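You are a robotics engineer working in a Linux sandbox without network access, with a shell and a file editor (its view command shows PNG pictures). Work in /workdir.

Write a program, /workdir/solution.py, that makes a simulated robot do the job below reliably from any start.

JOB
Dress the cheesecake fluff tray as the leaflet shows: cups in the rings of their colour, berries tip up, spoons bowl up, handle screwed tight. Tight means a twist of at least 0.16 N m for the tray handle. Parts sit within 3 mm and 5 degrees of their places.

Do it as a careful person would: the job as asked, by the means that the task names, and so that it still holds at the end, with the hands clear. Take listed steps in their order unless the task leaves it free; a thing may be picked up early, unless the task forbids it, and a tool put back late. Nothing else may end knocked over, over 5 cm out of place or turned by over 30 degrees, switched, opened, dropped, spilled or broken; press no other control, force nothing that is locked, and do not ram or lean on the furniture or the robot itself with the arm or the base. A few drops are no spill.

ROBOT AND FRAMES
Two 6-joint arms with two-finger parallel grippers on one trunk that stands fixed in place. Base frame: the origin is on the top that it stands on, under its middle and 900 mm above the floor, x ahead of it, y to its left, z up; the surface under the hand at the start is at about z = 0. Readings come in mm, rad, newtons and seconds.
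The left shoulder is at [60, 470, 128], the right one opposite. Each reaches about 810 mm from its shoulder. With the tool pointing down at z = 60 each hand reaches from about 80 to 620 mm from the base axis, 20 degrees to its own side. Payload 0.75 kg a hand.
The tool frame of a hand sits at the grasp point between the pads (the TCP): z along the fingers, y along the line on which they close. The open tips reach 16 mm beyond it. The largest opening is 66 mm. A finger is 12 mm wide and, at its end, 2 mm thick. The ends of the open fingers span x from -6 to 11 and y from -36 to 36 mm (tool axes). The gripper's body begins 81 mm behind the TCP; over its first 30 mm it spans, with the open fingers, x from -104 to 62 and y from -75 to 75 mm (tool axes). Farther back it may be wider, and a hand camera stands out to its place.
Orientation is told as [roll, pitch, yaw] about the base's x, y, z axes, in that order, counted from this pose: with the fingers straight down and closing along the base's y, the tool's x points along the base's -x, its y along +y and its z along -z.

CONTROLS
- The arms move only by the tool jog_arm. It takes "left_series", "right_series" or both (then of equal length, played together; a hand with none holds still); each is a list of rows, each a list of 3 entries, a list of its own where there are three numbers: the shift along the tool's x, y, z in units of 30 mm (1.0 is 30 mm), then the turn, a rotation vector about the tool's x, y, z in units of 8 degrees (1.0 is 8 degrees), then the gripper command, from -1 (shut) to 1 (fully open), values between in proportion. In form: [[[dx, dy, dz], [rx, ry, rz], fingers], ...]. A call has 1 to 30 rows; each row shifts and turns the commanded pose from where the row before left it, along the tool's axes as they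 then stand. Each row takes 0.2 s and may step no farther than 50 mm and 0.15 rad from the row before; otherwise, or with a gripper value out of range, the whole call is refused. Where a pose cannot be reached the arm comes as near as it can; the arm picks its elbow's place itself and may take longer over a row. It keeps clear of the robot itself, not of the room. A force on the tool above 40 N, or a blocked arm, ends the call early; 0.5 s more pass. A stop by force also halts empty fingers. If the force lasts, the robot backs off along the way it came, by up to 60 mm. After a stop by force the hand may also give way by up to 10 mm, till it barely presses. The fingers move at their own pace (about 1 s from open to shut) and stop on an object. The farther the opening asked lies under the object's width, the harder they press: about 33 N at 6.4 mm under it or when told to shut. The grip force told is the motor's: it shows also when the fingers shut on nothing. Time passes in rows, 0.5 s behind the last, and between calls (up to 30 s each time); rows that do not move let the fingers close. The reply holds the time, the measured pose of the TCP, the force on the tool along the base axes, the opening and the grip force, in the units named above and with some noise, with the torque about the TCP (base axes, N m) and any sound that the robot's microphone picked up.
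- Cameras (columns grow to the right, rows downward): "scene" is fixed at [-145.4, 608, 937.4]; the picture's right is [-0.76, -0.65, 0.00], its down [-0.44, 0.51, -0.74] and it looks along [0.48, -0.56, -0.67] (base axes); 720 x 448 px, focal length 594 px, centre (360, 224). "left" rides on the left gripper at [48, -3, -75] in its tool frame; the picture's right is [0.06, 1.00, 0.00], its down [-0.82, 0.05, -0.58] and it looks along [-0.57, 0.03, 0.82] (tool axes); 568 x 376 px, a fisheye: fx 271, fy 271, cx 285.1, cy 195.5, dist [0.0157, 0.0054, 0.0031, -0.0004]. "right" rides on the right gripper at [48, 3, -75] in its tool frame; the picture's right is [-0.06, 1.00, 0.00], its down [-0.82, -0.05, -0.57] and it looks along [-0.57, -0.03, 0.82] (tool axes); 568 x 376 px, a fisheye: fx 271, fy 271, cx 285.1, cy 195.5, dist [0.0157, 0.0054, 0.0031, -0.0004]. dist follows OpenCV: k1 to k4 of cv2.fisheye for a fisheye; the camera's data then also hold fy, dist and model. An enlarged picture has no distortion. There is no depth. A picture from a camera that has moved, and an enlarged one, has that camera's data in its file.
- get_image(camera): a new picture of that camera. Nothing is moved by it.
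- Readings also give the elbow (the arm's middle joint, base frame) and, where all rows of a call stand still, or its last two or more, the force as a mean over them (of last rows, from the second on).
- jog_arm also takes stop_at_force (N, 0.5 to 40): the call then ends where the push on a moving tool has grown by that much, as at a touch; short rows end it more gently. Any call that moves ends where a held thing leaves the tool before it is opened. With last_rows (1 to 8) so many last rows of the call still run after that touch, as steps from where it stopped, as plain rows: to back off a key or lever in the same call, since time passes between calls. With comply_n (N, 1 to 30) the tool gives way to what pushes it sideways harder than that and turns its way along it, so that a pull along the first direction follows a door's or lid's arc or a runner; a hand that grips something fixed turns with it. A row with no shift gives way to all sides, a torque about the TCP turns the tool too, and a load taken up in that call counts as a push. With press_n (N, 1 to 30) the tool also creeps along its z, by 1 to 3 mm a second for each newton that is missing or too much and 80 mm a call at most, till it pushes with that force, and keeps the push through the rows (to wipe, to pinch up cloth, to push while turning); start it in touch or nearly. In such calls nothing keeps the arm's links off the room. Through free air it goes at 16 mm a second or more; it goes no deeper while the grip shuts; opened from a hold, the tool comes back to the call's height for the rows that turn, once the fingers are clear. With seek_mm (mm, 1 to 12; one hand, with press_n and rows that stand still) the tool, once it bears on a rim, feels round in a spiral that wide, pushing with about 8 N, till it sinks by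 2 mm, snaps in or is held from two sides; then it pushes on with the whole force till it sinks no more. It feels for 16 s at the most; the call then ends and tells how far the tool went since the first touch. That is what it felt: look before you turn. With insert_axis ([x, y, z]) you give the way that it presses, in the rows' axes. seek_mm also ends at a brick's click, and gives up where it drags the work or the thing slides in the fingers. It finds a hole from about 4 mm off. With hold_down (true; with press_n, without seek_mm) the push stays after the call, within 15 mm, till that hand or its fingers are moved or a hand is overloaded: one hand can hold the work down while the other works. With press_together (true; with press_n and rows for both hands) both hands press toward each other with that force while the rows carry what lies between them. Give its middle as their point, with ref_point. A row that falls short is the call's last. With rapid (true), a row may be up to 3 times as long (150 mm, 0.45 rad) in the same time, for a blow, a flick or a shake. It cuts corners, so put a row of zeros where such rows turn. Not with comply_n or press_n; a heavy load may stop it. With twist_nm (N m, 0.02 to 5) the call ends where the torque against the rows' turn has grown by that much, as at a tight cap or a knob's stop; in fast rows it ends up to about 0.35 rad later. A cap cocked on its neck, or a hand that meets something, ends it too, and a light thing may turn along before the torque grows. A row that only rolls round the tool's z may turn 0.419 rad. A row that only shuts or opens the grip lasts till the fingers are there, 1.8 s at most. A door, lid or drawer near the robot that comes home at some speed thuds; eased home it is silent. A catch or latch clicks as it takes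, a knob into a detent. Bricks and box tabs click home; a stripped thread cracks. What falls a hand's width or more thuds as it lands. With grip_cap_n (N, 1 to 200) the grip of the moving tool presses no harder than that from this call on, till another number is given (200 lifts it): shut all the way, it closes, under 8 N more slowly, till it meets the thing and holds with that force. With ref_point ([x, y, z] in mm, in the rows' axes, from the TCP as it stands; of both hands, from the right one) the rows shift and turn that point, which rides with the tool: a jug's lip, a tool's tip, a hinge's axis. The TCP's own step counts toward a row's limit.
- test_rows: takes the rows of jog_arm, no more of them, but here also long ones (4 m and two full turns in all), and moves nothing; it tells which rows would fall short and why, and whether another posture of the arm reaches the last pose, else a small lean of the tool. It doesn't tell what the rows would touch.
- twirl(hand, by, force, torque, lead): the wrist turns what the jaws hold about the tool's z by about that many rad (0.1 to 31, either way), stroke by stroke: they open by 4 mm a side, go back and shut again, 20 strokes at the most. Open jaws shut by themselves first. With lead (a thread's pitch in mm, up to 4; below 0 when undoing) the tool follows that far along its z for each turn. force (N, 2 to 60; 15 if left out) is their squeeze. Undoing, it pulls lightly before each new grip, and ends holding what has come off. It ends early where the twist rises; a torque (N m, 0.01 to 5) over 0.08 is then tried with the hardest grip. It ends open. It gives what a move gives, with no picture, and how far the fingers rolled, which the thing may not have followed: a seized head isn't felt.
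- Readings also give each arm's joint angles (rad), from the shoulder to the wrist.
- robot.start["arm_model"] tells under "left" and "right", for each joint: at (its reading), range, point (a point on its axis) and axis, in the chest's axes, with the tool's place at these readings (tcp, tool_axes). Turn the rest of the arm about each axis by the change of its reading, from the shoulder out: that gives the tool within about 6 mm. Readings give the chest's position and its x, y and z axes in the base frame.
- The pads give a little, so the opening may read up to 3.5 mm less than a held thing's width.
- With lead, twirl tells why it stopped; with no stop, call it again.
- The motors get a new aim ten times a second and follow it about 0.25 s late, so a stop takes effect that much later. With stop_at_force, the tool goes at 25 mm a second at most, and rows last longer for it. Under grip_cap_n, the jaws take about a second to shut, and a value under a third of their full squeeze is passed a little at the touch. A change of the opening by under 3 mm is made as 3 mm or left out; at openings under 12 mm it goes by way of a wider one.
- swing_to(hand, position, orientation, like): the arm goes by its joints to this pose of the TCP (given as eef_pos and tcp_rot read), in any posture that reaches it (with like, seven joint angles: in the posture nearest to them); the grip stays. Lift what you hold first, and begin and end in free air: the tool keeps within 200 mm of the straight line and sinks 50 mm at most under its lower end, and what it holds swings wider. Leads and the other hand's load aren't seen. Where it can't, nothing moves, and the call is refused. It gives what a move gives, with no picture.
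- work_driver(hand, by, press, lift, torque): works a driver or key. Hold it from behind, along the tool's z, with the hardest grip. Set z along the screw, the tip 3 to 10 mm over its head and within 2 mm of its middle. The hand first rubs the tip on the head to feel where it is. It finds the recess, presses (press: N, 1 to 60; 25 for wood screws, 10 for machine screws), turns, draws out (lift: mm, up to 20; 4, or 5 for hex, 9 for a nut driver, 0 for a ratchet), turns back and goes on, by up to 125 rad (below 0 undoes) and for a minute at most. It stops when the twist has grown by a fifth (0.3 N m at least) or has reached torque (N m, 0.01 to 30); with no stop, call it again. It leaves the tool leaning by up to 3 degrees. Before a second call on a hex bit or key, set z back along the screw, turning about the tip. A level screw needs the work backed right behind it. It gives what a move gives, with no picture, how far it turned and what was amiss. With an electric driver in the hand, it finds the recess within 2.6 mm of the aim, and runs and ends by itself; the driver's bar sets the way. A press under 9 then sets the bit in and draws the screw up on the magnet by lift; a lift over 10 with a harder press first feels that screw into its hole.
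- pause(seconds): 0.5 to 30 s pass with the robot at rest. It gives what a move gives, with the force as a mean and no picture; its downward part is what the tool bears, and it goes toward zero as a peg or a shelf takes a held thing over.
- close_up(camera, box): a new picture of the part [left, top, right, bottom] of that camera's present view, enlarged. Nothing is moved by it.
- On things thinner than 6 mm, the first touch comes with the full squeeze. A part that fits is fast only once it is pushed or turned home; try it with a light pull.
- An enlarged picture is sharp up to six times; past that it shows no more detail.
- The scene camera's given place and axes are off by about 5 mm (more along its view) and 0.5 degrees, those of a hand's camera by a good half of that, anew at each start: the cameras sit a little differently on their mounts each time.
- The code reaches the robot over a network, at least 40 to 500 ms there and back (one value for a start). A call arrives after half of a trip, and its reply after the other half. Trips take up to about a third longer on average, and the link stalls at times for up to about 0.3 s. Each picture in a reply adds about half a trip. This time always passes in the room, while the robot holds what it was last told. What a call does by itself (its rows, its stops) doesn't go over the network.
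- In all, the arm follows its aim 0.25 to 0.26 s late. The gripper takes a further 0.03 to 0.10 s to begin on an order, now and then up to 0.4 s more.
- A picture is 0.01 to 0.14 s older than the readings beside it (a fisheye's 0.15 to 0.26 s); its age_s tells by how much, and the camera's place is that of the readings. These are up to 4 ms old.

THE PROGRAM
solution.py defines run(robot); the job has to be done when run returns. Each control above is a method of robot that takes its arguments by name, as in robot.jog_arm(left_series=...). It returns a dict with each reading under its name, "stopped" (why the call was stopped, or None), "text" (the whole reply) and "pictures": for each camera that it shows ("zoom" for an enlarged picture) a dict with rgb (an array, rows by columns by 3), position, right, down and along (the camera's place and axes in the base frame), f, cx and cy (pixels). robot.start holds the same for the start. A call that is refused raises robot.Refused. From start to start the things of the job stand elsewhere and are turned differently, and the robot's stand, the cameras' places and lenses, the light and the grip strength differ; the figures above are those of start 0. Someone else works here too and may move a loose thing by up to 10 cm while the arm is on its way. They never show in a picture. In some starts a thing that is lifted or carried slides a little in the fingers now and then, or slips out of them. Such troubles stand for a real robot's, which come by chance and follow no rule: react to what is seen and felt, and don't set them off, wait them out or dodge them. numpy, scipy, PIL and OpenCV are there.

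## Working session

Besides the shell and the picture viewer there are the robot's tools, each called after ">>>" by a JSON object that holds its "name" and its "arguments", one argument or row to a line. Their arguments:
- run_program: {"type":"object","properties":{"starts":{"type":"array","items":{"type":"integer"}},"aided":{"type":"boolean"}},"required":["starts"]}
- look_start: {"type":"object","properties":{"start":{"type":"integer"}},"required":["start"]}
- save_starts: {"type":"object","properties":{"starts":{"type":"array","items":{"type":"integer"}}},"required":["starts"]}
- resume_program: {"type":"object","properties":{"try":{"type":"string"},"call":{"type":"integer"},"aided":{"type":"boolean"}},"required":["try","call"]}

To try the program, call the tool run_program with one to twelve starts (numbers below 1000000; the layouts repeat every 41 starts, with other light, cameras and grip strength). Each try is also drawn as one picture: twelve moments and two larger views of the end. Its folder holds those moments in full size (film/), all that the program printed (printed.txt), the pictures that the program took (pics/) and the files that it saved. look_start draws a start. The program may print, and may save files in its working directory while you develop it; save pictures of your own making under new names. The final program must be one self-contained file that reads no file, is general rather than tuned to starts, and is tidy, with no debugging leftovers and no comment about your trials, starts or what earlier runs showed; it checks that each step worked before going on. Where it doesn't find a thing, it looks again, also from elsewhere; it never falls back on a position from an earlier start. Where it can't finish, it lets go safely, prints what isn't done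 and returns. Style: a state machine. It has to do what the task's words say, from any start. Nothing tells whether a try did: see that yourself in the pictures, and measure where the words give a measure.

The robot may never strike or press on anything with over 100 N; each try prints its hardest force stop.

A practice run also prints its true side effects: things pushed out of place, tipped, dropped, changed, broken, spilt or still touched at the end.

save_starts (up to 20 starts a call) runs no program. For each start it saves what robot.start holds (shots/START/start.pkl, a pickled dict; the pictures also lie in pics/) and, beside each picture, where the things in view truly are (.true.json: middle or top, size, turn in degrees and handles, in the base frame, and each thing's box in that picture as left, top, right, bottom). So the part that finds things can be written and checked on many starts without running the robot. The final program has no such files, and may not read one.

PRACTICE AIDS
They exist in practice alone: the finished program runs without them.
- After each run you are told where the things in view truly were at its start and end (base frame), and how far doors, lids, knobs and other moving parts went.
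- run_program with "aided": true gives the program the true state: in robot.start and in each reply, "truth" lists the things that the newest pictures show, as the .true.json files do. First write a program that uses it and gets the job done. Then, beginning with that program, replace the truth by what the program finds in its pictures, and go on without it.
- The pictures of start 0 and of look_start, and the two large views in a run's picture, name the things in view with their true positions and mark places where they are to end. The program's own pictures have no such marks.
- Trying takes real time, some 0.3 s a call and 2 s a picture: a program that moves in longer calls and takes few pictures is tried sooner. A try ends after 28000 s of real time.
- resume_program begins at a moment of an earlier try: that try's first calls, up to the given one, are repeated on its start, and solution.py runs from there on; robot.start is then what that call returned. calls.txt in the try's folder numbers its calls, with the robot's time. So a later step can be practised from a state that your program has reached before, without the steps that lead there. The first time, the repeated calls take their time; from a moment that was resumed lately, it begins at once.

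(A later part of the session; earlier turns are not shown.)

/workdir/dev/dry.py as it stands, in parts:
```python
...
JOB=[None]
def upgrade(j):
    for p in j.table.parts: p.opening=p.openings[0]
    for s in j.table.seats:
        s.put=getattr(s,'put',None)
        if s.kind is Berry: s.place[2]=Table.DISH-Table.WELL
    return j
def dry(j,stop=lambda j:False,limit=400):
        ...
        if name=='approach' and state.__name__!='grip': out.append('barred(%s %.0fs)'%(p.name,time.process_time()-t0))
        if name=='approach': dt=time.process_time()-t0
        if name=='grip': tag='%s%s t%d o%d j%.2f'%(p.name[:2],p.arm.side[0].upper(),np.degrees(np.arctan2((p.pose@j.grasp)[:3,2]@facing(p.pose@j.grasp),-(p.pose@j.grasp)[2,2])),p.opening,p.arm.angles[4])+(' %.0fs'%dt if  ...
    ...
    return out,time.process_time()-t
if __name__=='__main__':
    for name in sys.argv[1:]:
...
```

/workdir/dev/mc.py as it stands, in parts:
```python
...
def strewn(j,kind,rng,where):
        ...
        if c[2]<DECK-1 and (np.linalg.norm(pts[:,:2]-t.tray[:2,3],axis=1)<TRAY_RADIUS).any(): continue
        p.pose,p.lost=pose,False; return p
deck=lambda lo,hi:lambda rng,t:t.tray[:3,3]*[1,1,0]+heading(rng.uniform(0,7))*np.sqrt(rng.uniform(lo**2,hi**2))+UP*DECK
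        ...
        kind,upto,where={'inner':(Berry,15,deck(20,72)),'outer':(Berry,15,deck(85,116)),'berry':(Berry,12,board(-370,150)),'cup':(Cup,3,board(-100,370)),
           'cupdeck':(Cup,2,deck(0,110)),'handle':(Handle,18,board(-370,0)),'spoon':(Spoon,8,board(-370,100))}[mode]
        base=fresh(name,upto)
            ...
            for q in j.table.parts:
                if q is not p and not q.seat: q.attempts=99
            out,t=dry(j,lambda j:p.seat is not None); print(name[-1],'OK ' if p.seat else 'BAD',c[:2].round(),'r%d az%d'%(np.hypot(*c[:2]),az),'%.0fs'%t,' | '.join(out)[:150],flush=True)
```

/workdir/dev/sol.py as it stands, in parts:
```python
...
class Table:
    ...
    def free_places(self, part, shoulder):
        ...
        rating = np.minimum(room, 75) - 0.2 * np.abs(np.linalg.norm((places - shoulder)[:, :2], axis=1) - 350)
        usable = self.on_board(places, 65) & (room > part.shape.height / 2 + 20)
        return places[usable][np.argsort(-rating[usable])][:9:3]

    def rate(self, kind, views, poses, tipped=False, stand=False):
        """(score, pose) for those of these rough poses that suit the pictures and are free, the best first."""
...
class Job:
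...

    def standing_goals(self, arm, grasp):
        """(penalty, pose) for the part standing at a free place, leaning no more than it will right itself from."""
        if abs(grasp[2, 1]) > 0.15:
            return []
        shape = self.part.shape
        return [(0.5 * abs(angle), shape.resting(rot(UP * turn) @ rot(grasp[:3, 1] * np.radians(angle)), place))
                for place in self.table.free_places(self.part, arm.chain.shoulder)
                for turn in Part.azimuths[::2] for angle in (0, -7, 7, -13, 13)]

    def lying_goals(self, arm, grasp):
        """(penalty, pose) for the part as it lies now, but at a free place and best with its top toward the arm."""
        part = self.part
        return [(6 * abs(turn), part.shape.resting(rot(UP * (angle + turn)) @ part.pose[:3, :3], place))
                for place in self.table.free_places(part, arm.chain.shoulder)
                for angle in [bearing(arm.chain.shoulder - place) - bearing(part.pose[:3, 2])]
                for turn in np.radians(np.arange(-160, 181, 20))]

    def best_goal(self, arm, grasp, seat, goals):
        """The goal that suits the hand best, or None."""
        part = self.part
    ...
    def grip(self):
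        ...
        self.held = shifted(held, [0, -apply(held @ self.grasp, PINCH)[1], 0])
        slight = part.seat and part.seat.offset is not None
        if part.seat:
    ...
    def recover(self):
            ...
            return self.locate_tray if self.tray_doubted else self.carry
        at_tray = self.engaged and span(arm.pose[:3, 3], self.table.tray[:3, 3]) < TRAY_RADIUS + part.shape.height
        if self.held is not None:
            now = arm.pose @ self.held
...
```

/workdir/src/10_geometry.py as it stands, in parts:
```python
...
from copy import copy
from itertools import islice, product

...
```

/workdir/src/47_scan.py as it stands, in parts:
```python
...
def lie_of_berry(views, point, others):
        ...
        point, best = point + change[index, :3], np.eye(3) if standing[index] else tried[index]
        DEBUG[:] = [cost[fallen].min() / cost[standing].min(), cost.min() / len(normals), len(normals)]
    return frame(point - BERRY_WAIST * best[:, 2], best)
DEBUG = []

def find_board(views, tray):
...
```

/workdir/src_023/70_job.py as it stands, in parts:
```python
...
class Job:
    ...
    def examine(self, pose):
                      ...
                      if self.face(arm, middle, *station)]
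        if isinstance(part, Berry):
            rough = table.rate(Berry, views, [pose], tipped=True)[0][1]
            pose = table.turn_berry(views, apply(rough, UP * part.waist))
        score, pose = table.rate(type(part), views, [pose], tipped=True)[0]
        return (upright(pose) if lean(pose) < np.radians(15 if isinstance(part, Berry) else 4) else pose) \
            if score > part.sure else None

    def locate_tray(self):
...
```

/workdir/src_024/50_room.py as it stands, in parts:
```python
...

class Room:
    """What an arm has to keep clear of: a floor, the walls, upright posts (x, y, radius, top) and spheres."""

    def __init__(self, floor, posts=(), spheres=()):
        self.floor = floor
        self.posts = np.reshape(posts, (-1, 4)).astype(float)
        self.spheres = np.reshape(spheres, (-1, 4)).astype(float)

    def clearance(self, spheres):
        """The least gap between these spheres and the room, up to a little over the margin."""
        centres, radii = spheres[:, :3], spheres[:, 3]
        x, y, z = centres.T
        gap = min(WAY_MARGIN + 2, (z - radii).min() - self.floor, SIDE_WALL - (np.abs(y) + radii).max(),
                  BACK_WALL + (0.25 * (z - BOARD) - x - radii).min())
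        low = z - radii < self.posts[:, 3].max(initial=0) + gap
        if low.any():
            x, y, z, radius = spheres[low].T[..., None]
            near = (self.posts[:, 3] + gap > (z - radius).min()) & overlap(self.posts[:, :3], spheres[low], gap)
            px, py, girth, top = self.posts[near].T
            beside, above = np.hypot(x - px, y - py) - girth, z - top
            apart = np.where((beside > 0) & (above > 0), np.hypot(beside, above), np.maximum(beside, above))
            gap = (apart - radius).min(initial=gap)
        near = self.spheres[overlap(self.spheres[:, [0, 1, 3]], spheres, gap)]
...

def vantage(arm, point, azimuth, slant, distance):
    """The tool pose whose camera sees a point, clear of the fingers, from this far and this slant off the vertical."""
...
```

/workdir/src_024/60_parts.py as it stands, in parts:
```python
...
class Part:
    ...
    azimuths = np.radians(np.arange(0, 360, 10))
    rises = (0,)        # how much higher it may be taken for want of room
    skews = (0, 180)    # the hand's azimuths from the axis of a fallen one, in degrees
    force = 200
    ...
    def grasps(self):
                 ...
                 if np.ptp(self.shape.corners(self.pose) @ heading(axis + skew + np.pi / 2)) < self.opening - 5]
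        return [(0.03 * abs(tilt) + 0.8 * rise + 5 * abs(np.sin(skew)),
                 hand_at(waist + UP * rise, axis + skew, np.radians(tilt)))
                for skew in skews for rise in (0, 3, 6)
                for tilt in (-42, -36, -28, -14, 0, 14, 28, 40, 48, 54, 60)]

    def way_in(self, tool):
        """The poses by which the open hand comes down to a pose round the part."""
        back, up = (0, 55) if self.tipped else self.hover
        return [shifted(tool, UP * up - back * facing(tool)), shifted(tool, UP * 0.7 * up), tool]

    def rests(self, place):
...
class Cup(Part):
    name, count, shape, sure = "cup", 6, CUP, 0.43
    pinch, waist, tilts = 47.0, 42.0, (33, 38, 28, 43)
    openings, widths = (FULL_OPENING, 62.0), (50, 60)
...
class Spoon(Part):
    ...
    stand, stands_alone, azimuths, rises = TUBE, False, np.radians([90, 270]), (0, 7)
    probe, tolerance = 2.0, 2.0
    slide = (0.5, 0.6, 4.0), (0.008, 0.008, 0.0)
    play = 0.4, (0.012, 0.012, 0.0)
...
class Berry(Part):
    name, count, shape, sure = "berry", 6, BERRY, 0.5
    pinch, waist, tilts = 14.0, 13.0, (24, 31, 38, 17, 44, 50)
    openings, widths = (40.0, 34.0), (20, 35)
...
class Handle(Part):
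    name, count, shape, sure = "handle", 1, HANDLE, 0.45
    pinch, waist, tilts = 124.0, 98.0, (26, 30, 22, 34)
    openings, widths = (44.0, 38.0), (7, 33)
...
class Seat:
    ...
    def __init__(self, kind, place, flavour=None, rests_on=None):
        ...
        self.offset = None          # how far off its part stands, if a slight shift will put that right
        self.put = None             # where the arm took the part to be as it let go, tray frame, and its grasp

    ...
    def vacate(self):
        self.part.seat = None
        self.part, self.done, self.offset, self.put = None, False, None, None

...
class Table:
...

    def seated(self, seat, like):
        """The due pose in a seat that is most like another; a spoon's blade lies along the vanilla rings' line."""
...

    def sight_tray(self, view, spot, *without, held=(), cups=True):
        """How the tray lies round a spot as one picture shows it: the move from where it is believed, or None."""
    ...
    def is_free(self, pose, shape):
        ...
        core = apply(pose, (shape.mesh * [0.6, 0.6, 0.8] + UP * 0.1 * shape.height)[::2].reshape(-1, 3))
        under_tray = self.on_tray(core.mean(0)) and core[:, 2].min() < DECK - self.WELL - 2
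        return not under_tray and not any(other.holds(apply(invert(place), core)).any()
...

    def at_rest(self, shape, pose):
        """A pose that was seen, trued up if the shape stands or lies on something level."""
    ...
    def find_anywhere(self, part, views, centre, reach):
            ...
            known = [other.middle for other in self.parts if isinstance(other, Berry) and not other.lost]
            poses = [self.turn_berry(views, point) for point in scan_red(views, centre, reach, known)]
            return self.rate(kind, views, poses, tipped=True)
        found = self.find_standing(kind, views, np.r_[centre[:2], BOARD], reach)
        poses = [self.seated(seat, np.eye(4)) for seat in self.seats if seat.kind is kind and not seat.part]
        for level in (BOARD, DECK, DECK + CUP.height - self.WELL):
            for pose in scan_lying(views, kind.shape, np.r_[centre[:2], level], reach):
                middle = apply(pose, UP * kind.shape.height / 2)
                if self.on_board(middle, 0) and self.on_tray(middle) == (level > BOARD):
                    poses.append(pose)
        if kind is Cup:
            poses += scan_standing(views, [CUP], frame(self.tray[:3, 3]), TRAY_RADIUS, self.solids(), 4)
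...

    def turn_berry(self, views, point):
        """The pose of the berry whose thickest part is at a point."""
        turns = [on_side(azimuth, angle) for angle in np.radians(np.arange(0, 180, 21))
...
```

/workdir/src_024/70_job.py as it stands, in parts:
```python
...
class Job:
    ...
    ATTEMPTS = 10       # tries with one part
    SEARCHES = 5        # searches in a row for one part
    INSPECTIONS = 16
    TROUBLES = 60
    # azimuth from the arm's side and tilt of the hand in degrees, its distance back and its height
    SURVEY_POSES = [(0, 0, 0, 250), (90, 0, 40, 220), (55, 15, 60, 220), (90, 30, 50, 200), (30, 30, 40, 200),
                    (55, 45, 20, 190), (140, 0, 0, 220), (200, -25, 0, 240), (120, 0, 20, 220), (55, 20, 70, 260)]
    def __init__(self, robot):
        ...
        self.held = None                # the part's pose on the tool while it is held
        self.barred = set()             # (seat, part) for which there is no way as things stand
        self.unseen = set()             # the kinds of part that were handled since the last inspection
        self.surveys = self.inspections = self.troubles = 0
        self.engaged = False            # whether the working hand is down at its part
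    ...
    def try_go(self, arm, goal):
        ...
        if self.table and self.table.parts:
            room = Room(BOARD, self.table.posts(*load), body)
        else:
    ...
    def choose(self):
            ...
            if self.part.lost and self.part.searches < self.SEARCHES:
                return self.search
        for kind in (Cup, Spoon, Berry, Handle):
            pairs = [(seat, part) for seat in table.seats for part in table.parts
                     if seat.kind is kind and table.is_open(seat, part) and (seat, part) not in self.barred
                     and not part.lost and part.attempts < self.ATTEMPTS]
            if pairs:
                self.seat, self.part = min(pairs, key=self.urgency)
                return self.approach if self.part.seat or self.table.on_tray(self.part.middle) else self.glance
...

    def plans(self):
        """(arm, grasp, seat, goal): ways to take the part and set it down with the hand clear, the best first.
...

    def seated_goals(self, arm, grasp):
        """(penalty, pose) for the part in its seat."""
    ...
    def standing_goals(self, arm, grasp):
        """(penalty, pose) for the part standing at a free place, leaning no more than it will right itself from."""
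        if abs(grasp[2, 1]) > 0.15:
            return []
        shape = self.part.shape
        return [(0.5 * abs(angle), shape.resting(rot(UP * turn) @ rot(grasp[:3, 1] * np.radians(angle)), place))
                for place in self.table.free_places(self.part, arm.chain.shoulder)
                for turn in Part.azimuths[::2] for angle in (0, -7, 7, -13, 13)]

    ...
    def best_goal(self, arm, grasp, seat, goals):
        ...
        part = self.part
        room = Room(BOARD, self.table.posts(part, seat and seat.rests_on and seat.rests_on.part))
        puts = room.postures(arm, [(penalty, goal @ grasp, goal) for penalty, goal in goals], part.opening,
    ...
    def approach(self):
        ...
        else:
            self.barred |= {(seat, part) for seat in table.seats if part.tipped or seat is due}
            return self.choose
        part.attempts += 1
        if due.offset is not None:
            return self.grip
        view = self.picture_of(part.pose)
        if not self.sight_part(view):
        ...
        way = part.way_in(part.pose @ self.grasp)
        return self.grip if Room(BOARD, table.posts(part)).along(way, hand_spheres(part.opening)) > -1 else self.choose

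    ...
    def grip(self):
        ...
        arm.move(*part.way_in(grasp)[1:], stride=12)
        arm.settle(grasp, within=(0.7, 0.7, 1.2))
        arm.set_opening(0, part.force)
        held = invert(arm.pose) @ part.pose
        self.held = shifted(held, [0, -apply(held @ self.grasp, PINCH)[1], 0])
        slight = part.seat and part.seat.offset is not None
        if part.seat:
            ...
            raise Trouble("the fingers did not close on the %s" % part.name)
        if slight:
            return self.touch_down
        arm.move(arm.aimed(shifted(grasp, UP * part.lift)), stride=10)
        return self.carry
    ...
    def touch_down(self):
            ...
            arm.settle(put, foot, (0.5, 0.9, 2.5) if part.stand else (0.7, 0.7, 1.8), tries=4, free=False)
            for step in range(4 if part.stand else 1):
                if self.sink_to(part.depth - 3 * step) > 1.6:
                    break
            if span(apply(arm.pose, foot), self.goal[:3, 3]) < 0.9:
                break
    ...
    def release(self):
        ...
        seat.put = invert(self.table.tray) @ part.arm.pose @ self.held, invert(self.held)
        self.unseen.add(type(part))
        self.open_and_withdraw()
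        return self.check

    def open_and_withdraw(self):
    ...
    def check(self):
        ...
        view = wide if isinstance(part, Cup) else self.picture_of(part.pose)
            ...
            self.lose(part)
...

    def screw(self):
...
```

```bash
cd /workdir && cat > /tmp/e2.py <<'EOF'
from ed import *
sub('src/47_scan.py','''        DEBUG[:] = [cost[fallen].min() / cost[standing].min(), cost.min() / len(normals), len(normals)]
    return frame(point - BERRY_WAIST * best[:, 2], best)
DEBUG = []
''','''        DEBUG[:] = [cost[fallen].min() / cost[standing].min(), cost.min() / len(normals), len(normals)]  # DEV
    return frame(point - BERRY_WAIST * best[:, 2], best)
DEBUG = []  # DEV

''')
# ---- room
cut('src/50_room.py','class Room:','        low = z - radii','''class Room:
    """What an arm has to keep clear of: a floor, the walls, upright posts (x, y, radius, top), spheres and a slab.

    The slab is given by the pose of the middle of its top and its half sizes.
    """

    def __init__(self, floor, posts=(), spheres=(), slab=None):
        self.floor, self.slab = floor, slab
        self.posts = np.reshape(posts, (-1, 4)).astype(float)
        self.spheres = np.reshape(spheres, (-1, 4)).astype(float)

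    def clearance(self, spheres):
        """The least gap between these spheres and the room, up to a little over the margin."""
        centres, radii = spheres[:, :3], spheres[:, 3]
        x, y, z = centres.T
        gap = min(WAY_MARGIN + 2, (z - radii).min() - self.floor, SIDE_WALL - (np.abs(y) + radii).max(),
                  BACK_WALL + (0.25 * (z - BOARD) - x - radii).min())
        if self.slab:
            local = apply(invert(self.slab[0]), centres)
            beyond = np.c_[np.abs(local[:, :2]) - self.slab[1], local[:, 2]]
            gap = (np.linalg.norm(np.maximum(beyond, 0), axis=1) - radii).min(initial=gap)
''')
sub('src/50_room.py','''def vantage(arm''','''class Cone:
    """The poses of a leaning hand that swings clockwise about a point, by the share of the swing done.

    ends holds the point as the arm finds it at the swing's beginning and at its end.
    """

    SWEEP = np.radians(110)

    def __init__(self, arm, point, tilt):
        self.azimuth, self.tilt, self.ends = bearing(point - arm.chain.shoulder), tilt, [point, point]

    def __call__(self, *shares):
        first, last = self.ends
        return [hand_at(first + share * (last - first), self.azimuth + (0.5 - share) * self.SWEEP, self.tilt)
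                for share in shares]


def vantage(arm''')
# ---- parts
sub('src/60_parts.py','''        return [(0.03 * abs(tilt) + 0.8 * rise + 5 * abs(np.sin(skew)),
                 hand_at(waist + UP * rise, axis + skew, np.radians(tilt)))
                for skew in skews for rise in (0, 3, 6)
                for tilt in (-42, -36, -28, -14, 0, 14, 28, 40, 48, 54, 60)]
''','''        return [(0.03 * abs(tilt) + 0.8 * rise + 5 * abs(np.sin(skew)),
                 hand_at(waist + UP * rise, axis + skew, np.radians(tilt)))
                for skew in skews for rise in self.fallen_rises
                for tilt in (-42, -36, -28, -14, 0, 14, 28, 40, 48, 54, 60)]

    def can_be_stood(self, tool):
        """Whether a hand that takes the part like this could hold it about upright."""
        grasp = invert(self.pose) @ tool
        return abs(grasp[2, 1]) < 0.15 and grasp[2, 2] < -0.17
''')
sub('src/60_parts.py','''    rises = (0,)        # how much higher it may be taken for want of room
''','''    rises, fallen_rises = (0,), (0, 3, 6)       # how much higher it may be taken for want of room
''')
sub('src/60_parts.py','47.0, 42.0, (33, 38, 28, 43)','47.0, 42.0, (33, 38, 28, 43, 22, 12, 0, -12)')
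sub('src/60_parts.py','14.0, 13.0, (24, 31, 38, 17, 44, 50)','14.0, BERRY_WAIST, (24, 31, 38, 17, 44, 50, 8, 0, -10)')
sub('src/60_parts.py','''    probe, tolerance = 2.0, 2.0
''','''    fallen_rises, probe, tolerance = (5, 6.5, 8), 2.0, 2.0
''')
sub('src/60_parts.py','''        self.put = None             # where''','''        self.examined = False       # whether its part was seen from close by to stand
        self.put = None             # where''')
sub('src/60_parts.py','''        self.part, self.done, self.offset, self.put = None, False, None, None''','''        self.part = self.offset = self.put = None
        self.done = self.examined = False''')
sub('src/60_parts.py','''    def seated(self, seat, like):''','''    def ground(self, point):
        """The height of the deck, the board or the counter under a point; the lower one near the board's edge."""
        return DECK if self.on_tray(point) else BOARD if self.on_board(point, 30) else 0.0

    def seated(self, seat, like):''')
sub('src/60_parts.py','''    def sight_tray(self''','''    def room(self, *without, spheres=()):
        """What the arms have to keep clear of, but for these parts. They go below the board only for a part there."""
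        if all(part.lost or part.middle[2] > BOARD - 10 for part in self.parts):
            return Room(BOARD, self.posts(*without), spheres)
        return Room(0.0, self.posts(*without), spheres, (self.board, self.board_size))

    def sight_tray(self''')
cut('src/60_parts.py','        under_tray = ','    def at_rest','''        sunken = core[:, 2].min() < self.ground(core.mean(0)) - self.WELL - 2
        return not sunken and not any(other.holds(apply(invert(place), core + UP * (CUP.height - self.DISH))).any()
                                      for other, place in self.things() if shape is not SPOON or other is not TUBE)

''')
sub('src/60_parts.py','''            poses = [self.turn_berry(views, point) for point in scan_red(views, centre, reach, known)]
            return self.rate(kind, views, poses, tipped=True)
''','''            poses = [lie_of_berry(views, point, self.solids()) for point in scan_red(views, centre, reach, known)]
            return self.rate(kind, views, poses, tipped=True)
''')
sub('src/60_parts.py','''        for level in (BOARD, DECK, DECK + CUP.height - self.WELL):
            for pose in scan_lying(views, kind.shape, np.r_[centre[:2], level], reach):
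                middle = apply(pose, UP * kind.shape.height / 2)
                if self.on_board(middle, 0) and self.on_tray(middle) == (level > BOARD):
                    poses.append(pose)
''','''        for level in (0.0, BOARD, DECK, DECK + CUP.height - self.WELL):
            for pose in scan_lying(views, kind.shape, np.r_[centre[:2], level], reach):
                middle = apply(pose, UP * kind.shape.height / 2)
                if self.on_board(middle, 0) == (level > 0) and self.on_tray(middle) == (level > BOARD):
                    poses.append(pose)
''')
cut('src/60_parts.py','\n    def turn_berry',None,'\n')
# ---- job
J='src/70_job.py'
sub(J,'''        self.unseen = set()  ''','''        self.errands = []               # parts to be put on free places, in this order, before anything else
        self.unseen = set()  ''')
sub(J,'self.surveys = self.inspections = self.troubles = 0','self.surveys = self.inspections = self.troubles = self.strokes = 0')
sub(J,'room = Room(BOARD, self.table.posts(*load), body)','room = self.table.room(*load, spheres=body)')
sub(J,'''                return self.search
        for kind in''','''                return self.search
        if any(part.lost or part.attempts >= self.ATTEMPTS for part in self.errands):
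            self.errands = []
        if self.errands:
            self.seat, self.part = None, self.errands[0]
            return self.approach
        for kind in''')
cut(J,'    def plans(self):','    def seated_goals','''    def takes(self, arm, room, only_to_stand=False):
        """The tool poses at which an arm can take the part, the best first."""
        part = self.part
        choices = [choice for choice in part.grasps() if not only_to_stand or part.can_be_stood(choice[1])]
        return (tool for _, tool in room.postures(arm, choices, part.opening, part.way_in))

    def plans(self):
        """(arm, grasp, seat, goal): ways to take the part and set it down with the hand clear, the best first.

        A stray part that cannot go straight to its seat is stood up on the board, or else laid down there better.
        """
        part, table = self.part, self.table
        room, ways = table.room(part), []
        if self.seat and self.seat.offset is not None:
            put, grasp = self.seat.put
            if room.along(part.way_in(table.tray @ put @ grasp), hand_spheres(part.opening)) > 0:
                part.pose = table.tray @ put
                yield part.arm, grasp, self.seat, shifted(part.pose, -self.seat.offset)
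            self.seat.offset = None
        stray = part.tipped or not part.seat and table.ground(part.middle) != BOARD
        if self.seat and not (part.tipped and part.stands_alone):
            ways.append((self.seat, self.seated_goals))
        if part.stands_alone and (stray or not self.seat):
            ways.append((None, self.standing_goals))
        if part.tipped:
            ways.append((None, self.lying_goals))
        for (seat, goals), part.opening, arm in product(ways, part.openings, self.by_distance(part.middle)):
            for tool in islice(self.takes(arm, room, goals != self.lying_goals), 40):
                grasp = invert(part.pose) @ tool
                goal = self.best_goal(arm, grasp, seat, goals(arm, grasp))
                if goal is not None:
                    yield arm, grasp, seat, goal

''')
sub(J,'''        if abs(grasp[2, 1]) > 0.15:
            return []
''','')
sub(J,'for angle in (0, -7, 7, -13, 13)]','for angle in (0, -7, 7, -13, 13, -19, 19)]')
sub(J,'room = Room(BOARD, self.table.posts(part, seat and seat.rests_on and seat.rests_on.part))','room = self.table.room(part, seat and seat.rests_on and seat.rests_on.part)')
sub(J,'''            self.barred |= {(seat, part) for seat in table.seats if part.tipped or seat is due}
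            return self.choose
        part.attempts += 1
        if due.offset is not None:
''','''            self.barred |= {(seat, part) for seat in table.seats if part.tipped or seat is due}
            self.errands = []
            return self.make_room if due and not part.seat else self.choose
        part.attempts += 1
        if due and due.offset is not None:
''')
sub(J,"return self.grip if Room(BOARD, table.posts(part)).along(way, hand_spheres(part.opening)) > -1 else self.choose","return self.grip if table.room(part).along(way, hand_spheres(part.opening)) > -1 else self.choose")
sub(J,'''        arm.settle(grasp, within=(0.7, 0.7, 1.2))
        arm.set_opening(0, part.force)
''','''        arm.settle(grasp, within=(0.7, 0.7, 1.2))
        if part.tipped and part.shape.flat:
            arm.move(shifted(grasp, -UP * 6), stride=3, free=False)
        arm.set_opening(0, part.force)
''')
sub(J,'''        if slight:
            return self.touch_down
''','''        self.errands = [other for other in self.errands if other is not part]
        if slight:
            return self.touch_down
''')
sub(J,'''            for step in range(4 if part.stand else 1):
                if self.sink_to(part.depth - 3 * step) > 1.6:
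                    break
''','''            for height in part.depth - (np.arange(4) * 3 if part.stand else np.arange(3) * 1.5):
                short = self.sink_to(height)
                if short > 1.6 if part.stand else height + short < 1.5:
                    break
''')
sub(J,'''        self.unseen.add(type(part))
        self.open_and_withdraw()
''','''        self.unseen.add(type(part))
        self.strokes *= seat.kind is not Handle
        self.open_and_withdraw()
''')
sub(J,'''        if self.judge(seat, [view.moved(invert(self.sight_seat(seat, wide)))], bool(part.stand))[0] < part.sure:
            self.lose(part)
''','''        score, _ = self.judge(seat, [view.moved(invert(self.sight_seat(seat, wide)))], bool(part.stand))
        if score < part.sure or isinstance(part, Berry) and not seat.done:
            self.lose(part)
''')
sub(J,'''                if shown > 0.6 and score < 0.75 * seat.kind.sure:
                    self.lose(seat.part)
''','''                fallen = (seat.kind is Berry and not seat.examined
                          and lean(lie_of_berry(views[Berry], seat.part.middle, table.solids(seat.part))) > 0.1)
                if fallen or shown > 0.6 and score < 0.75 * seat.kind.sure:
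                    self.lose(seat.part)
''')
cut(J,'    def screw(self):','    # ---- when something','''    def screw(self):
        """Brings the open hand that best reaches it round the handle's knob."""
        part, knob = self.part, apply(self.part.pose, UP * self.part.knob)
        self.unseen.add(Handle)
        for arm, tilt in product(self.by_distance(knob), np.radians(part.tilts)):
            if arm.reach(*Cone(arm, knob + 15 * unit(knob - arm.chain.shoulder), tilt)(1, 0.75, 0.5, 0.25, 0)):
                break
        else:
            raise Trouble("no hand can turn the handle")
        part.arm, self.cone = arm, Cone(arm, knob, tilt)
        self.call_in(arm)
        arm.set_opening(part.opening)
        self.go(arm, part.way_in(*self.cone(0.5))[0])
        self.cone.ends, self.engaged = [self.sight_knob(knob)] * 2, True
        arm.move(*part.way_in(*self.cone(0.5))[1:], *self.cone(*np.linspace(0.6, 1, 5)), stride=12)
        return self.swing_back

    def sight_knob(self, knob):
        """Where the working hand's camera sees the knob that is believed to be at this point."""
        part = self.part
        for spread in (2.0, 6.0):
            fit = Fit(part.arm.look(), [(HANDLE, frame(knob - UP * part.knob))], frame(knob),
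                      covariance([spread, spread, 2.0], 0.01), self.table.things(part))
            if fit.score > part.sure:
                return fit.pose[:3, 3]
        raise Trouble("the handle's knob is not between the fingers")

    def swing_back(self):
        """Swings the open hand back round the knob, and sees where that lies at either end of the swing."""
        arm, cone = self.part.arm, self.cone
        moved = self.sight_knob(cone.ends[1]) - cone.ends[1]
        cone.ends = [end + moved for end in cone.ends]
        arm.move(*cone(*np.linspace(0.9, 0, 10)))
        cone.ends[0] = self.sight_knob(cone.ends[0])
        arm.settle(*cone(0), within=(0.7, 0.7, 2.0), tries=3)
        return self.stroke

    def stroke(self):
        """Turns the handle: with a light grip while it runs down its thread, then firmly till it is tight."""
        part, arm, cone = self.part, self.part.arm, self.cone
        self.strokes += 1
        arm.set_opening(0, 8 if self.strokes <= self.LIGHT_STROKES else 200)
        if not 24 < arm.opening < part.widths[1]:
            raise Trouble("the fingers did not close on the handle's knob")
        shares = np.linspace(0, 1, 23)[1:]
        if self.strokes <= self.LIGHT_STROKES:
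            arm.move(*cone(*shares), free=False)
        else:
            for pair in shares.reshape(-1, 2):
                arm.move(*cone(*pair), free=False)
                self.tight = arm.twist() > (0.27 if self.strokes <= self.LIGHT_STROKES + 3 else 0.22)
                if self.tight:
                    break
        if self.tight or self.strokes >= self.STROKES:
            self.open_and_withdraw()
            return self.choose
        arm.set_opening(part.opening)
        return self.swing_back

''')
sub(J,'''    TROUBLES = 60
''','''    TROUBLES = 60
    LIGHT_STROKES, STROKES = 11, 30
''')
sub(J,'''        self.barred = set()  ''','''        self.cone = None                # the hand's swing round the handle
        self.barred = set()  ''')
sub('src/60_parts.py','''    pinch, waist, tilts = 124.0, 98.0, (26, 30, 22, 34)''','''    pinch, knob, waist, tilts = 124.0, 122.0, 98.0, (26, 30, 22, 34, 40)''')
sub(J,'''        regions = [(part.middle, 150)] + sorted([(table.tray[:3, 3] + [0, aside, 0], 190) for aside in (0, -260, 260)],
                                                key=lambda region: span(region[0], part.middle))
        centre, reach = regions[part.searches % len(regions)]
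''','''        centres = [table.tray[:3, 3] + [ahead, aside, 0] for ahead in (0, -170) for aside in (0, -260, 260)]
        centres = [part.middle] + sorted(centres, key=lambda centre: span(centre, part.middle))
        centre, reach = centres[part.searches % len(centres)], 190 if part.searches else 150
''')
sub(J,'SEARCHES = 5 ','SEARCHES = 8 ')
sub(J,'round that place first, then along the whole board','round that place first, then on and before the whole board')
cut(J,'        found = table.rate(type(part), views, [pose], tipped=True)','        if isinstance(part, Cup):\n            hue','''        if isinstance(part, Berry):
            pose = lie_of_berry(views, apply(pose, UP * part.waist), table.solids())
        found = table.rate(type(part), views, [pose], tipped=True)
        if not found or found[0][0] < part.sure:
            return False
        pose = table.at_rest(part.shape, pose if isinstance(part, Berry) else found[0][1])
''')
sub(J,'''                seat.done, part.pose = True, table.seated(seat, pose)''','''                seat.done, seat.examined, part.pose = True, True, table.seated(seat, pose)''')
sub(J,'''    def locate_tray(self):''','''    def make_room(self):
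        """Finds the fewest cups and berries to put aside so that a hand can get at a stray part."""
        part, table = self.part, self.table
        riders = {seat.rests_on.part: [seat.part] for seat in table.seats if seat.rests_on and seat.part}
        near = [other for other in table.parts if other.stands_alone and not (other is part or other.lost)
                and span(other.middle, part.middle) < 120]
        loads = [riders.get(other, []) + [other] for other in sorted(near, key=lambda p: span(p.middle, part.middle))]
        for group in (sum(some, []) for count in range(4) for some in combinations(loads[:6], count)):
            if any(next(self.takes(arm, table.room(part, *group)), None) is not None for arm in self.arms):
                self.errands = list(dict.fromkeys(group)) + [part] if group else []
                part.attempts += bool(group)
                break
        return self.choose

    def locate_tray(self):''')
sub(J,'''        goal = self.best_goal(part.arm, grasp, None, self.standing_goals(part.arm, grasp))
''','''        goals = self.standing_goals if part.stands_alone else self.lying_goals
        goal = self.best_goal(part.arm, grasp, None, goals(part.arm, grasp))
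''')
sub('src/10_geometry.py','from itertools import islice, product','from itertools import combinations, islice, product')
EOF
bash dev/p.sh /tmp/e2.py && grep -n "Room(" src/*.py && sed -n '/def set_aside/,/def recover/p' src/70_job.py
```

```text
src/60_parts.py:251:            return Room(BOARD, self.posts(*without), spheres)
src/60_parts.py:252:        return Room(0.0, self.posts(*without), spheres, (self.board, self.board_size))
src/70_job.py:61:            room = Room(BOARD + 95, spheres=body)
    def set_aside(self):
        """Finds a free place on the board for the part in the hand."""
        part, grasp = self.part, invert(self.held)
        goals = self.standing_goals if part.stands_alone else self.lying_goals
        goal = self.best_goal(part.arm, grasp, None, goals(part.arm, grasp))
        if goal is None:
            return self.let_go
        self.seat, self.goal = None, goal
        return self.carry

    def let_go(self):
        """Lowers the part straight down till it rests on something, and leaves it to be looked at anew."""
        part, arm = self.part, self.part.arm
        self.goal = arm.pose @ self.held
        drop = part.shape.corners(self.goal)[:, 2].min() - BOARD
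        with suppress(Trouble):
            for height in np.r_[np.arange(-5, -drop, -5), -drop - 1.5]:
                if not self.holds() or self.sink_to(height) > 3.2:
                    break
        part.pose, part.lost = arm.pose @ self.held, True
        self.open_and_withdraw()
        return self.choose

    def recover(self):
```

```bash
cd /workdir && cat > /tmp/e3.py <<'EOF'
from ed import *
J='src/70_job.py'
sub(J,'slight = part.seat and part.seat.offset is not None','slight = self.seat and self.seat.offset is not None')
sub(J,'drop = part.shape.corners(self.goal)[:, 2].min() - BOARD','drop = part.shape.corners(self.goal)[:, 2].min() - self.table.ground(self.goal[:3, 3])')
sub(J,'''        at_tray = self.engaged and span(arm.pose[:3, 3], self.table.tray[:3, 3]) < TRAY_RADIUS + part.shape.height
''','''        at_tray = ((self.engaged or isinstance(part, Handle))
                   and span(arm.pose[:3, 3], self.table.tray[:3, 3]) < TRAY_RADIUS + part.shape.height)
''')
sub('dev/dry.py','''        s.put=getattr(s,'put',None)
''','''        s.put=getattr(s,'put',None); s.examined=False
''')
sub('dev/dry.py','def upgrade(j):\n','def upgrade(j):\n    j.errands=[]; j.strokes=0; j.cone=None\n')
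sub('dev/dry.py',"        if name=='approach': dt=","        if name=='make_room': out.append('room(%s %.0fs)'%(''.join(e.name[0] for e in j.errands),time.process_time()-t0))\n        if name=='approach': dt=")
sub('dev/mc.py',"                if q is not p and not q.seat: q.attempts=99\n            out,t=dry(j,lambda j:p.seat is not None); print(name[-1],'OK ' if p.seat else 'BAD'","                if q is not p and not q.seat: q.attempts=99\n            n0=sum(s.done for s in j.table.seats); ok=lambda j:sum(s.done for s in j.table.seats)>n0\n            out,t=dry(j,ok); print(name[-1],'OK ' if ok(j) else 'BAD'")
sub('dev/mc.py',"[:150]","[:210]")
sub('dev/mc.py',"'spoon':(Spoon,8,board(-370,100))}","'spoon':(Spoon,8,board(-370,100)),'spoondeck':(Spoon,8,deck(0,110)),'offh':(Handle,18,off),'offb':(Berry,13,off),'offc':(Cup,3,lambda rng,t:off(rng,t)*[1,-1,1])}")
sub('dev/mc.py',"if __name__","off=lambda rng,t:np.array([rng.uniform(60,170),t.tray[1,3]+rng.uniform(-420,-100),0.0])\nif __name__")
sub('dev/mc.py',"        p.pose,p.lost=pose,False","        if c[2]<1 and t.on_board(pts,0).any(): continue\n        p.pose,p.lost=pose,False")
EOF
bash dev/p.sh /tmp/e3.py && cat src/[0-9]*.py > dev/sol.py && (timeout 550 bash dev/p.sh dev/mc.py berry 5 > /tmp/mc1.txt 2>&1 & timeout 550 bash dev/p.sh dev/mc.py inner 5 > /tmp/mc2.txt 2>&1; wait; cat /tmp/mc1.txt /tmp/mc2.txt)
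```

```text
8 BAD [  87. -157.] r179 az-139 14s beR t13 o40 j1.22 laid | beR t0 o40 j1.23 laid | beR t0 o40 j1.22 laid | beR t0 o40 j1.22 laid | beR t0 o40 j1.22 laid | beR t0 o40 j1.22 laid | beR t0 o40 j1.22 laid | beR t0 o40 j1.22 laid | beR t0 o40 j1.22 
8 BAD [ -14. -300.] r300 az161 13s beR t0 o40 j1.18 laid | beR t0 o40 j1.22 laid | beR t0 o40 j1.22 laid | beR t0 o40 j1.22 laid | beR t0 o40 j1.22 laid | beR t0 o40 j1.22 laid | beR t0 o40 j1.22 laid | beR t0 o40 j1.22 laid | beR t0 o40 j1.22 l
8 OK  [ -81. -234.] r247 az-59 2s beR t-27 o40 j1.15 stood | beR t6 o40 j1.06 T24 s0.95
8 OK  [ -62. -286.] r292 az29 2s beR t-27 o40 j1.63 stood | beR t6 o40 j1.06 T24 s0.95
8 BAD [   3. -310.] r309 az-109 14s beR t0 o40 j1.18 laid | beR t0 o40 j1.22 laid | beR t0 o40 j1.22 laid | beR t0 o40 j1.22 laid | beR t0 o40 j1.22 laid | beR t0 o40 j1.22 laid | beR t0 o40 j1.22 laid | beR t0 o40 j1.22 laid | beR t0 o40 j1.22 l
7 OK  [-125.  -95.] r157 az-175 2s beR t47 o40 j1.22 stood | beR t19 o40 j1.11 T38 s0.93
7 BAD [  24. -235.] r236 az-23 15s beR t0 o40 j1.27 laid | beR t13 o40 j0.95 laid | beR t13 o40 j0.95 laid | beR t13 o40 j0.95 laid | beR t13 o40 j0.95 laid | beR t13 o40 j0.95 laid | beR t13 o40 j0.95 laid | beR t13 o40 j0.95 laid | beR t13 o40
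7 OK  [  77. -270.] r281 az-38 4s beR t0 o40 j1.30 laid | beR t47 o40 j1.11 stood | beR t19 o40 j1.11 T38 s0.93
7 OK  [ -84. -328.] r338 az-16 3s beR t-35 o40 j1.73 laid | beR t47 o40 j0.82 stood | beR t19 o40 j1.11 T38 s0.93
7 OK  [ -62. -366.] r371 az-101 4s beR t59 o40 j1.21 stood | beR t37 o40 j0.41 T38 s0.93
8 OK  [-32.  -1.] r32 az161 8s barred(berry 0s) | room(cb 0s) | cuR t28 o65 j1.08 stood | beR t0 o40 j1.54 laid | cuR t27 o65 j0.72 T28 s0.73 | beR t47 o40 j1.13 stood | beR t42 o40 j0.48 T24 s0.84
8 OK  [-12.  32.] r34 az29 11s barred(berry 0s) | room(bcb 0s) | beL t24 o40 j1.09 stood | cuL t28 o65 j1.21 stood | beL t0 o40 j1.55 laid | cuL t28 o65 j0.74 T28 s0.78 | beL t31 o40 j0.54 T30 s0.93 | beL t47 o40 j0.93 stood | beL t42 o40 j0
8 BAD [-28. -14.] r30 az-109 17s beR t0 o34 j1.55 laid | beR t0 o40 j1.20 laid | beR t0 o40 j1.20 laid | beR t0 o40 j1.20 laid | beR t0 o40 j1.20 laid | beR t0 o40 j1.20 laid | beR t0 o40 j1.20 laid | beR t0 o40 j1.20 laid | beR t0 o40 j1.20 l
8 OK  [-22. -34.] r40 az-23 7s barred(berry 0s) | room(cb 0s) | cuR t27 o65 j1.06 stood | beR t0 o40 j1.48 laid | cuR t27 o65 j0.72 T28 s0.73 | beR t47 o40 j0.84 stood | beR t42 o40 j0.48 T24 s0.84
8 OK  [ 26. -25.] r36 az-38 6s barred(berry 0s) | room(cb 0s) | cuR t27 o65 j1.06 stood | beR t13 o40 j1.47 laid | cuR t27 o65 j0.72 T28 s0.73 | beR t47 o40 j1.11 stood | beR t42 o40 j0.48 T24 s0.84
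7 BAD [ 6. 27.] r28 az-16 14s beR t27 o40 j1.05 laid | beR t0 o40 j1.30 laid | beR t0 o40 j1.24 laid | beR t0 o40 j1.24 laid | beR t0 o40 j1.24 laid | beR t0 o40 j1.24 laid | beR t0 o40 j1.24 laid | beR t0 o40 j1.24 laid | beR t0 o40 j1.24 
7 OK  [-7. 20.] r20 az-101 4s beL t0 o40 j1.48 laid | beL t47 o40 j0.85 stood | beL t42 o40 j0.47 T24 s0.90
7 BAD [30. 15.] r33 az-166 19s beL t0 o34 j1.54 laid | beL t0 o40 j1.19 laid | beL t0 o40 j1.20 laid | beL t0 o40 j1.20 laid | beL t0 o40 j1.20 laid | beL t0 o40 j1.20 laid | beL t0 o40 j1.20 laid | beL t0 o40 j1.20 laid | beL t0 o40 j1.20 l
7 BAD [49. -1.] r49 az-123 29s barred(berry 0s) | room(cbcb 1s) | cuL t27 o65 j1.39 stood | beL t24 o40 j1.04 stood | cuL t28 o65 j0.85 stood | beL t13 o40 j1.20 laid | cuL t28 o65 j0.73 T28 s0.93 | cuL t28 o65 j0.89 T28 s0.76 | beL t24 o40 
7 OK  [ 24. -12.] r26 az-28 3s beL t0 o40 j1.60 laid | beL t47 o40 j1.14 stood | beL t42 o40 j0.47 T24 s0.90
```

```bash
cd /workdir && cat > /tmp/d1.py <<'EOF'
from mc import *
rng=np.random.default_rng(1); base=fresh('023_start8',12)
j=clone(base); p=strewn(j,Berry,rng,board(-370,150))
for q in j.table.parts:
    if q is not p and not q.seat: q.attempts=99
out,t=dry(j,lambda j:p.attempts>=3); print(out)
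arm=j.arms[0]; print(p.middle,np.degrees(bearing(p.pose[:3,2])),np.degrees(bearing(arm.chain.shoulder-p.middle)),np.degrees(lean(p.pose)),j.table.free_places(p,arm.chain.shoulder))
room=j.table.room(p); p.opening=40
for pen,tool in p.grasps():
    if p.can_be_stood(tool):
        way=p.way_in(tool); print('%.1f tilt %d az %d gap %.1f'%(pen,np.degrees(np.arctan2(tool[:3,2]@facing(tool),-tool[2,2])),np.degrees(bearing(facing(tool))),room.along([tool],hand_spheres(40))),arm.reach(*way) is not None, room.admits(arm,arm.reach(*way)))
EOF
bash dev/py.sh /tmp/d1.py
```

```text
['beR t13 o40 j1.22 laid', 'beR t0 o40 j1.23 laid', 'beR t0 o40 j1.22 laid']
[ 391.3 -324.7   74.8] -156.89403573130846 -156.89403572715264 108.00021361313496 [[ 391.3 -324.7   64. ]
 [ 391.3 -299.7   64. ]
 [ 266.3  175.3   64. ]]
1.3 tilt -41 az -156 gap -8.8 False False
1.1 tilt -35 az -156 gap -8.3 False False
0.8 tilt -27 az -156 gap -6.4 False False
3.7 tilt -41 az -156 gap -8.8 False False
3.5 tilt -35 az -156 gap -8.3 False False
3.2 tilt -27 az -156 gap -6.4 False False
6.1 tilt -41 az -156 gap -8.8 False False
5.9 tilt -35 az -156 gap -8.3 False False
5.6 tilt -27 az -156 gap -6.4 False False
0.8 tilt 27 az 23 gap 6.8 True True
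1.2 tilt 39 az 23 gap 6.2 False False
1.4 tilt 47 az 23 gap -13.1 False False
1.6 tilt 53 az 23 gap -18.9 False False
1.8 tilt 59 az 23 gap -16.1 False False
3.2 tilt 27 az 23 gap 9.8 True True
3.6 tilt 39 az 23 gap 9.2 False False
3.8 tilt 47 az 23 gap -11.4 False False
4.0 tilt 53 az 23 gap -18.9 False False
4.2 tilt 59 az 23 gap -16.1 False False
5.6 tilt 27 az 23 gap 12.8 True True
6.0 tilt 39 az 23 gap 12.2 False False
6.2 tilt 47 az 23 gap -9.5 False False
6.4 tilt 53 az 23 gap -18.6 False False
6.6 tilt 59 az 23 gap -16.1 False False
```

```bash
cd /workdir && cat > /tmp/e4.py <<'EOF'
from ed import *
J='src/70_job.py'
cut('src/60_parts.py','        usable = self.on_board(places, 65)','    def rate(','''        usable = self.on_board(places, 55) & (room > part.shape.height / 2 + 20)
        best = []
        for place in places[usable][np.argsort(-rating[usable])]:
            if all(span(place, other) > 45 for other in best):
                best.append(place)
        return best[:7]

''')
cut(J,'    def standing_goals','    def best_goal','''    def standing_goals(self, arm, grasp):
        """(penalty, pose) for the part standing at a free place, leaning no more than it will right itself from."""
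        shape = self.part.shape
        axis = grasp[:3, 1] * np.sign(grasp[2, 0])
        return [(0.5 * (angle + rank), shape.resting(rot(UP * turn) @ rot(axis * np.radians(angle)), place))
                for rank, place in enumerate(self.table.free_places(self.part, arm.chain.shoulder))
                for turn in Part.azimuths[::2] for angle in (0, 7, 13, 19)]

    def lying_goals(self, arm, grasp):
        """(penalty, pose) for the part as it lies now, but where and so turned that it can be taken to be stood up."""
        part, rotation = self.part, self.part.pose[:3, :3]
        regrasp = hand_at(apply(part.pose, UP * part.waist) + 7 * UP, bearing(-rotation[:, 2]), np.radians(48))
        poses = [part.shape.resting(rot(UP * turn) @ rotation, place)
                 for place in self.table.free_places(part, arm.chain.shoulder) for turn in Part.azimuths[::2]]
        choices = [(0.0, pose @ invert(part.pose) @ regrasp, pose) for pose in poses]
        good = islice(self.table.room(part).postures(arm, choices, part.opening, part.way_in), 30)
        return [(0.3 * rank, pose) for rank, (_, _, pose) in enumerate(good)]

''')
sub(J,'''        goals = self.standing_goals if part.stands_alone else self.lying_goals
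''','''        goals = self.lying_goals if part.tipped and not part.stands_alone else self.standing_goals
''')
EOF
bash dev/p.sh /tmp/e4.py && cat src/[0-9]*.py > dev/sol.py && python3 - <<'EOF'
import sys; sys.path.insert(0,'/workdir/dev')
from sol import *
g=hand_at(UP*10,0.7,0.5); print(g[2,0], np.degrees(np.arccos(-(rot(g[:3,1]*np.sign(g[2,0])*0.1)@g[:3,:3])[2,2])), np.degrees(0.5))
EOF
```

```text
-0.479425538604203 34.37746770784938 28.64788975654116
```

```bash
cd /workdir && sed -i 's/axis = grasp\[:3, 1\] \* np.sign(grasp\[2, 0\])/axis = -grasp[:3, 1] * np.sign(grasp[2, 0])/' src/70_job.py && cat src/[0-9]*.py > dev/sol.py && sed -i 's/\[:210\]/[:170]/' dev/mc.py && (timeout 550 bash dev/p.sh dev/mc.py berry 6 > /tmp/mc1.txt 2>&1 & timeout 550 bash dev/p.sh dev/mc.py inner 6 > /tmp/mc2.txt 2>&1; wait; cat /tmp/mc1.txt /tmp/mc2.txt | sed -E 's/ j[0-9.]+//g; s/ s0[0-9.]+//g')
```

```text
8 OK  [  87. -157.] r179 az-139 4s beR t13 o40 laid | beR t47 o40 stood | beR t11 o40 T23
8 OK  [ -14. -300.] r300 az161 3s beR t0 o40 laid | beR t47 o40 stood | beR t11 o40 T23
8 OK  [ -81. -234.] r247 az-59 3s beR t-27 o40 stood | beR t6 o40 T24
8 OK  [ -62. -286.] r292 az29 2s beR t-27 o40 stood | beR t6 o40 T24
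8 OK  [   3. -310.] r309 az-109 3s beR t0 o40 laid | beR t47 o40 stood | beR t11 o40 T23
8 OK  [-126.  -95.] r157 az-175 2s beR t47 o40 stood | beR t11 o40 T23
7 OK  [  24. -235.] r236 az-23 4s beR t0 o40 laid | beR t47 o40 stood | beR t19 o40 T37
7 OK  [  77. -270.] r281 az-38 4s beR t0 o40 laid | beR t47 o40 stood | beR t19 o40 T37
7 OK  [ -84. -328.] r338 az-16 4s beR t-35 o40 laid | beR t47 o40 stood | beR t19 o40 T37
7 OK  [ -62. -366.] r371 az-101 4s beR t59 o40 stood | beR t37 o40 T38
7 OK  [ 106. -150.] r183 az-123 4s beR t13 o40 laid | beR t47 o40 stood | beR t19 o40 T37
7 OK  [  89. -337.] r348 az-28 4s beR t27 o40 laid | beR t-27 o40 stood | beR t19 o40 T38
8 OK  [-32.  -1.] r32 az161 9s barred(berry 0s) | room(cb 0s) | cuR t28 o65 stood | beR t0 o40 laid | cuR t27 o65 T28 | beR t47 o40 stood | beR t43 o40 T24
8 OK  [-12.  32.] r34 az29 11s barred(berry 0s) | room(bcb 0s) | beL t24 o40 stood | cuL t28 o65 stood | beL t0 o40 laid | cuL t28 o65 T28 | beL t30 o40 T30 | 
8 OK  [-28. -14.] r30 az-109 4s beR t0 o34 laid | beR t47 o40 stood | beR t43 o40 T24
8 OK  [-22. -34.] r40 az-23 7s barred(berry 0s) | room(cb 0s) | cuR t27 o65 stood | beR t0 o40 laid | cuR t27 o65 T28 | beR t47 o40 stood | beR t43 o40 T24
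8 OK  [ 26. -25.] r36 az-38 7s barred(berry 0s) | room(cb 0s) | cuR t27 o65 stood | beR t13 o40 laid | cuR t27 o65 T28 | beR t47 o40 stood | beR t43 o40 T24
8 OK  [ 6. 27.] r28 az-16 4s beR t27 o40 laid | beR t47 o40 stood | beR t43 o40 T24
7 OK  [-7. 20.] r20 az-101 5s beL t0 o40 laid | beL t47 o40 stood | beL t42 o40 T24
7 OK  [30. 15.] r33 az-166 5s beL t0 o34 laid | beL t47 o40 stood | beL t42 o40 T24
7 OK  [49. -1.] r49 az-123 19s barred(berry 0s) | room(cbcb 1s) | cuL t27 o65 stood | beL t24 o40 stood | cuL t28 o65 stood | beL t13 o40 laid | cuL t28 o65 T28 | cu
7 OK  [ 24. -12.] r26 az-28 5s beL t0 o40 laid | beL t47 o40 stood | beL t42 o40 T24
7 OK  [19. 43.] r46 az127 13s barred(berry 0s) | room(bcb 0s) | beL t24 o40 stood | cuL t22 o65 stood | beL t-13 o40 laid | cuL t28 o65 T28 | beL t24 o40 T24 
7 OK  [  4. -35.] r35 az158 9s barred(berry 0s) | room(cb 0s) | cuR t27 o65 stood | beL t0 o40 laid | cuR t27 o65 T28 | beL t47 o40 stood | beL t42 o40 T24
```

```bash
cd /workdir && cat > dev/mc2.sh <<'EOF'
#!/bin/bash
# mc2.sh N mode1 mode2
cd /workdir; cat src/[0-9]*.py > dev/sol.py; N=$1; shift
for m in "$@"; do timeout 270 bash dev/p.sh dev/mc.py $m $N > /tmp/mc_$m.txt 2>&1 & done; wait
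for m in "$@"; do echo "== $m: $(grep -c ' OK ' /tmp/mc_$m.txt) OK, $(grep -c BAD /tmp/mc_$m.txt) BAD"; (grep -v ' OK ' /tmp/mc_$m.txt; grep ' OK ' /tmp/mc_$m.txt | head -${SHOW:-2}) | sed -E 's/ j[0-9.]+//g; s/ s0[0-9.]+//g'; done
EOF
bash dev/mc2.sh 6 outer handle; bash dev/mc2.sh 6 cup cupdeck
```

```text
== outer: 7 OK, 5 BAD
8 BAD [109. -28.] r112 az-170 1s barred(berry 0s) | room( 0s)
8 BAD [-79. -80.] r112 az79 5s beR t59 o40 laid | barred(berry 0s) | room( 0s)
7 BAD [  33. -110.] r115 az-54 1s barred(berry 0s) | room( 0s)
7 BAD [110. -28.] r113 az15 1s barred(berry 0s) | room( 0s)
7 BAD [  30. -108.] r112 az109 7s beR t59 o40 laid | barred(berry 0s) | room( 0s)
8 OK  [107.  21.] r109 az-144 12s barred(berry 0s) | room(bcb 0s) | beL t24 o40 stood | cuL t21 o65 stood | beL t27 o40 laid | cuL t28 o65 T28 | beL t30 o40 T30 |
8 OK  [  36. -106.] r111 az113 5s beR t53 o34 laid | beR t47 o40 stood | beR t43 o40 T24
== handle: 8 OK, 4 BAD
8 BAD [ -61. -190.] r199 az33 31s barred(handle 31s) | room( 0s)
8 BAD [ 123. -102.] r159 az-142 0s barred(handle 0s) | room( 0s)
7 BAD [-119. -133.] r178 az-18 8s haR t27 o44 laid | barred(handle 0s) | room( 0s)
7 BAD [ -62. -367.] r372 az-101 20s haR t0 o44 laid | haR t0 o44 laid | haR t0 o44 laid | haR t0 o44 laid | haR t0 o44 laid | haR t0 o44 laid | haR t0 o44 laid | ha
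8 OK  [ -14. -320.] r320 az161 1s haR t27 o44 T-59
8 OK  [ -81. -273.] r284 az-59 2s haR t-13 o44 T74
== cup: 10 OK, 2 BAD
8 BAD [-129.  254.] r284 az-144 0s barred(cup 0s) | room(cc 0s)
8 BAD [-47. 271.] r274 az121 0s barred(cup 0s) | room(cc 0s)
8 OK  [123. 241.] r270 az-142 2s cuL t13 o65 stood | cuL t30 o65 T33
8 OK  [ 73. 188.] r201 az7 2s cuL t0 o65 laid | cuL t13 o65 stood | cuL t30 o65 T33
== cupdeck: 8 OK, 4 BAD
8 BAD [ 62. -33.] r70 az-139 2s barred(cup 2s) | room( 0s)
8 BAD [-30. -47.] r56 az-23 63s cuL t27 o65 4s laid | cuL t13 o65 laid | cuL t13 o65 laid | cuL t13 o65 laid | cuL t13 o65 laid | cuL t13 o65 laid | cuL t13 o65
8 BAD [ 34. -34.] r48 az-38 6s barred(cup 6s) | room( 0s)
7 BAD [ 36. -13.] r38 az-65 3s barred(cup 3s) | room( 0s)
8 OK  [-40.  -1.] r40 az161 3s cuL t13 o65 stood | cuL t16 o65 T33
8 OK  [-33. -17.] r37 az-109 4s cuL t27 o65 laid | cuL t-13 o65 stood | cuL t33 o65 T33
```

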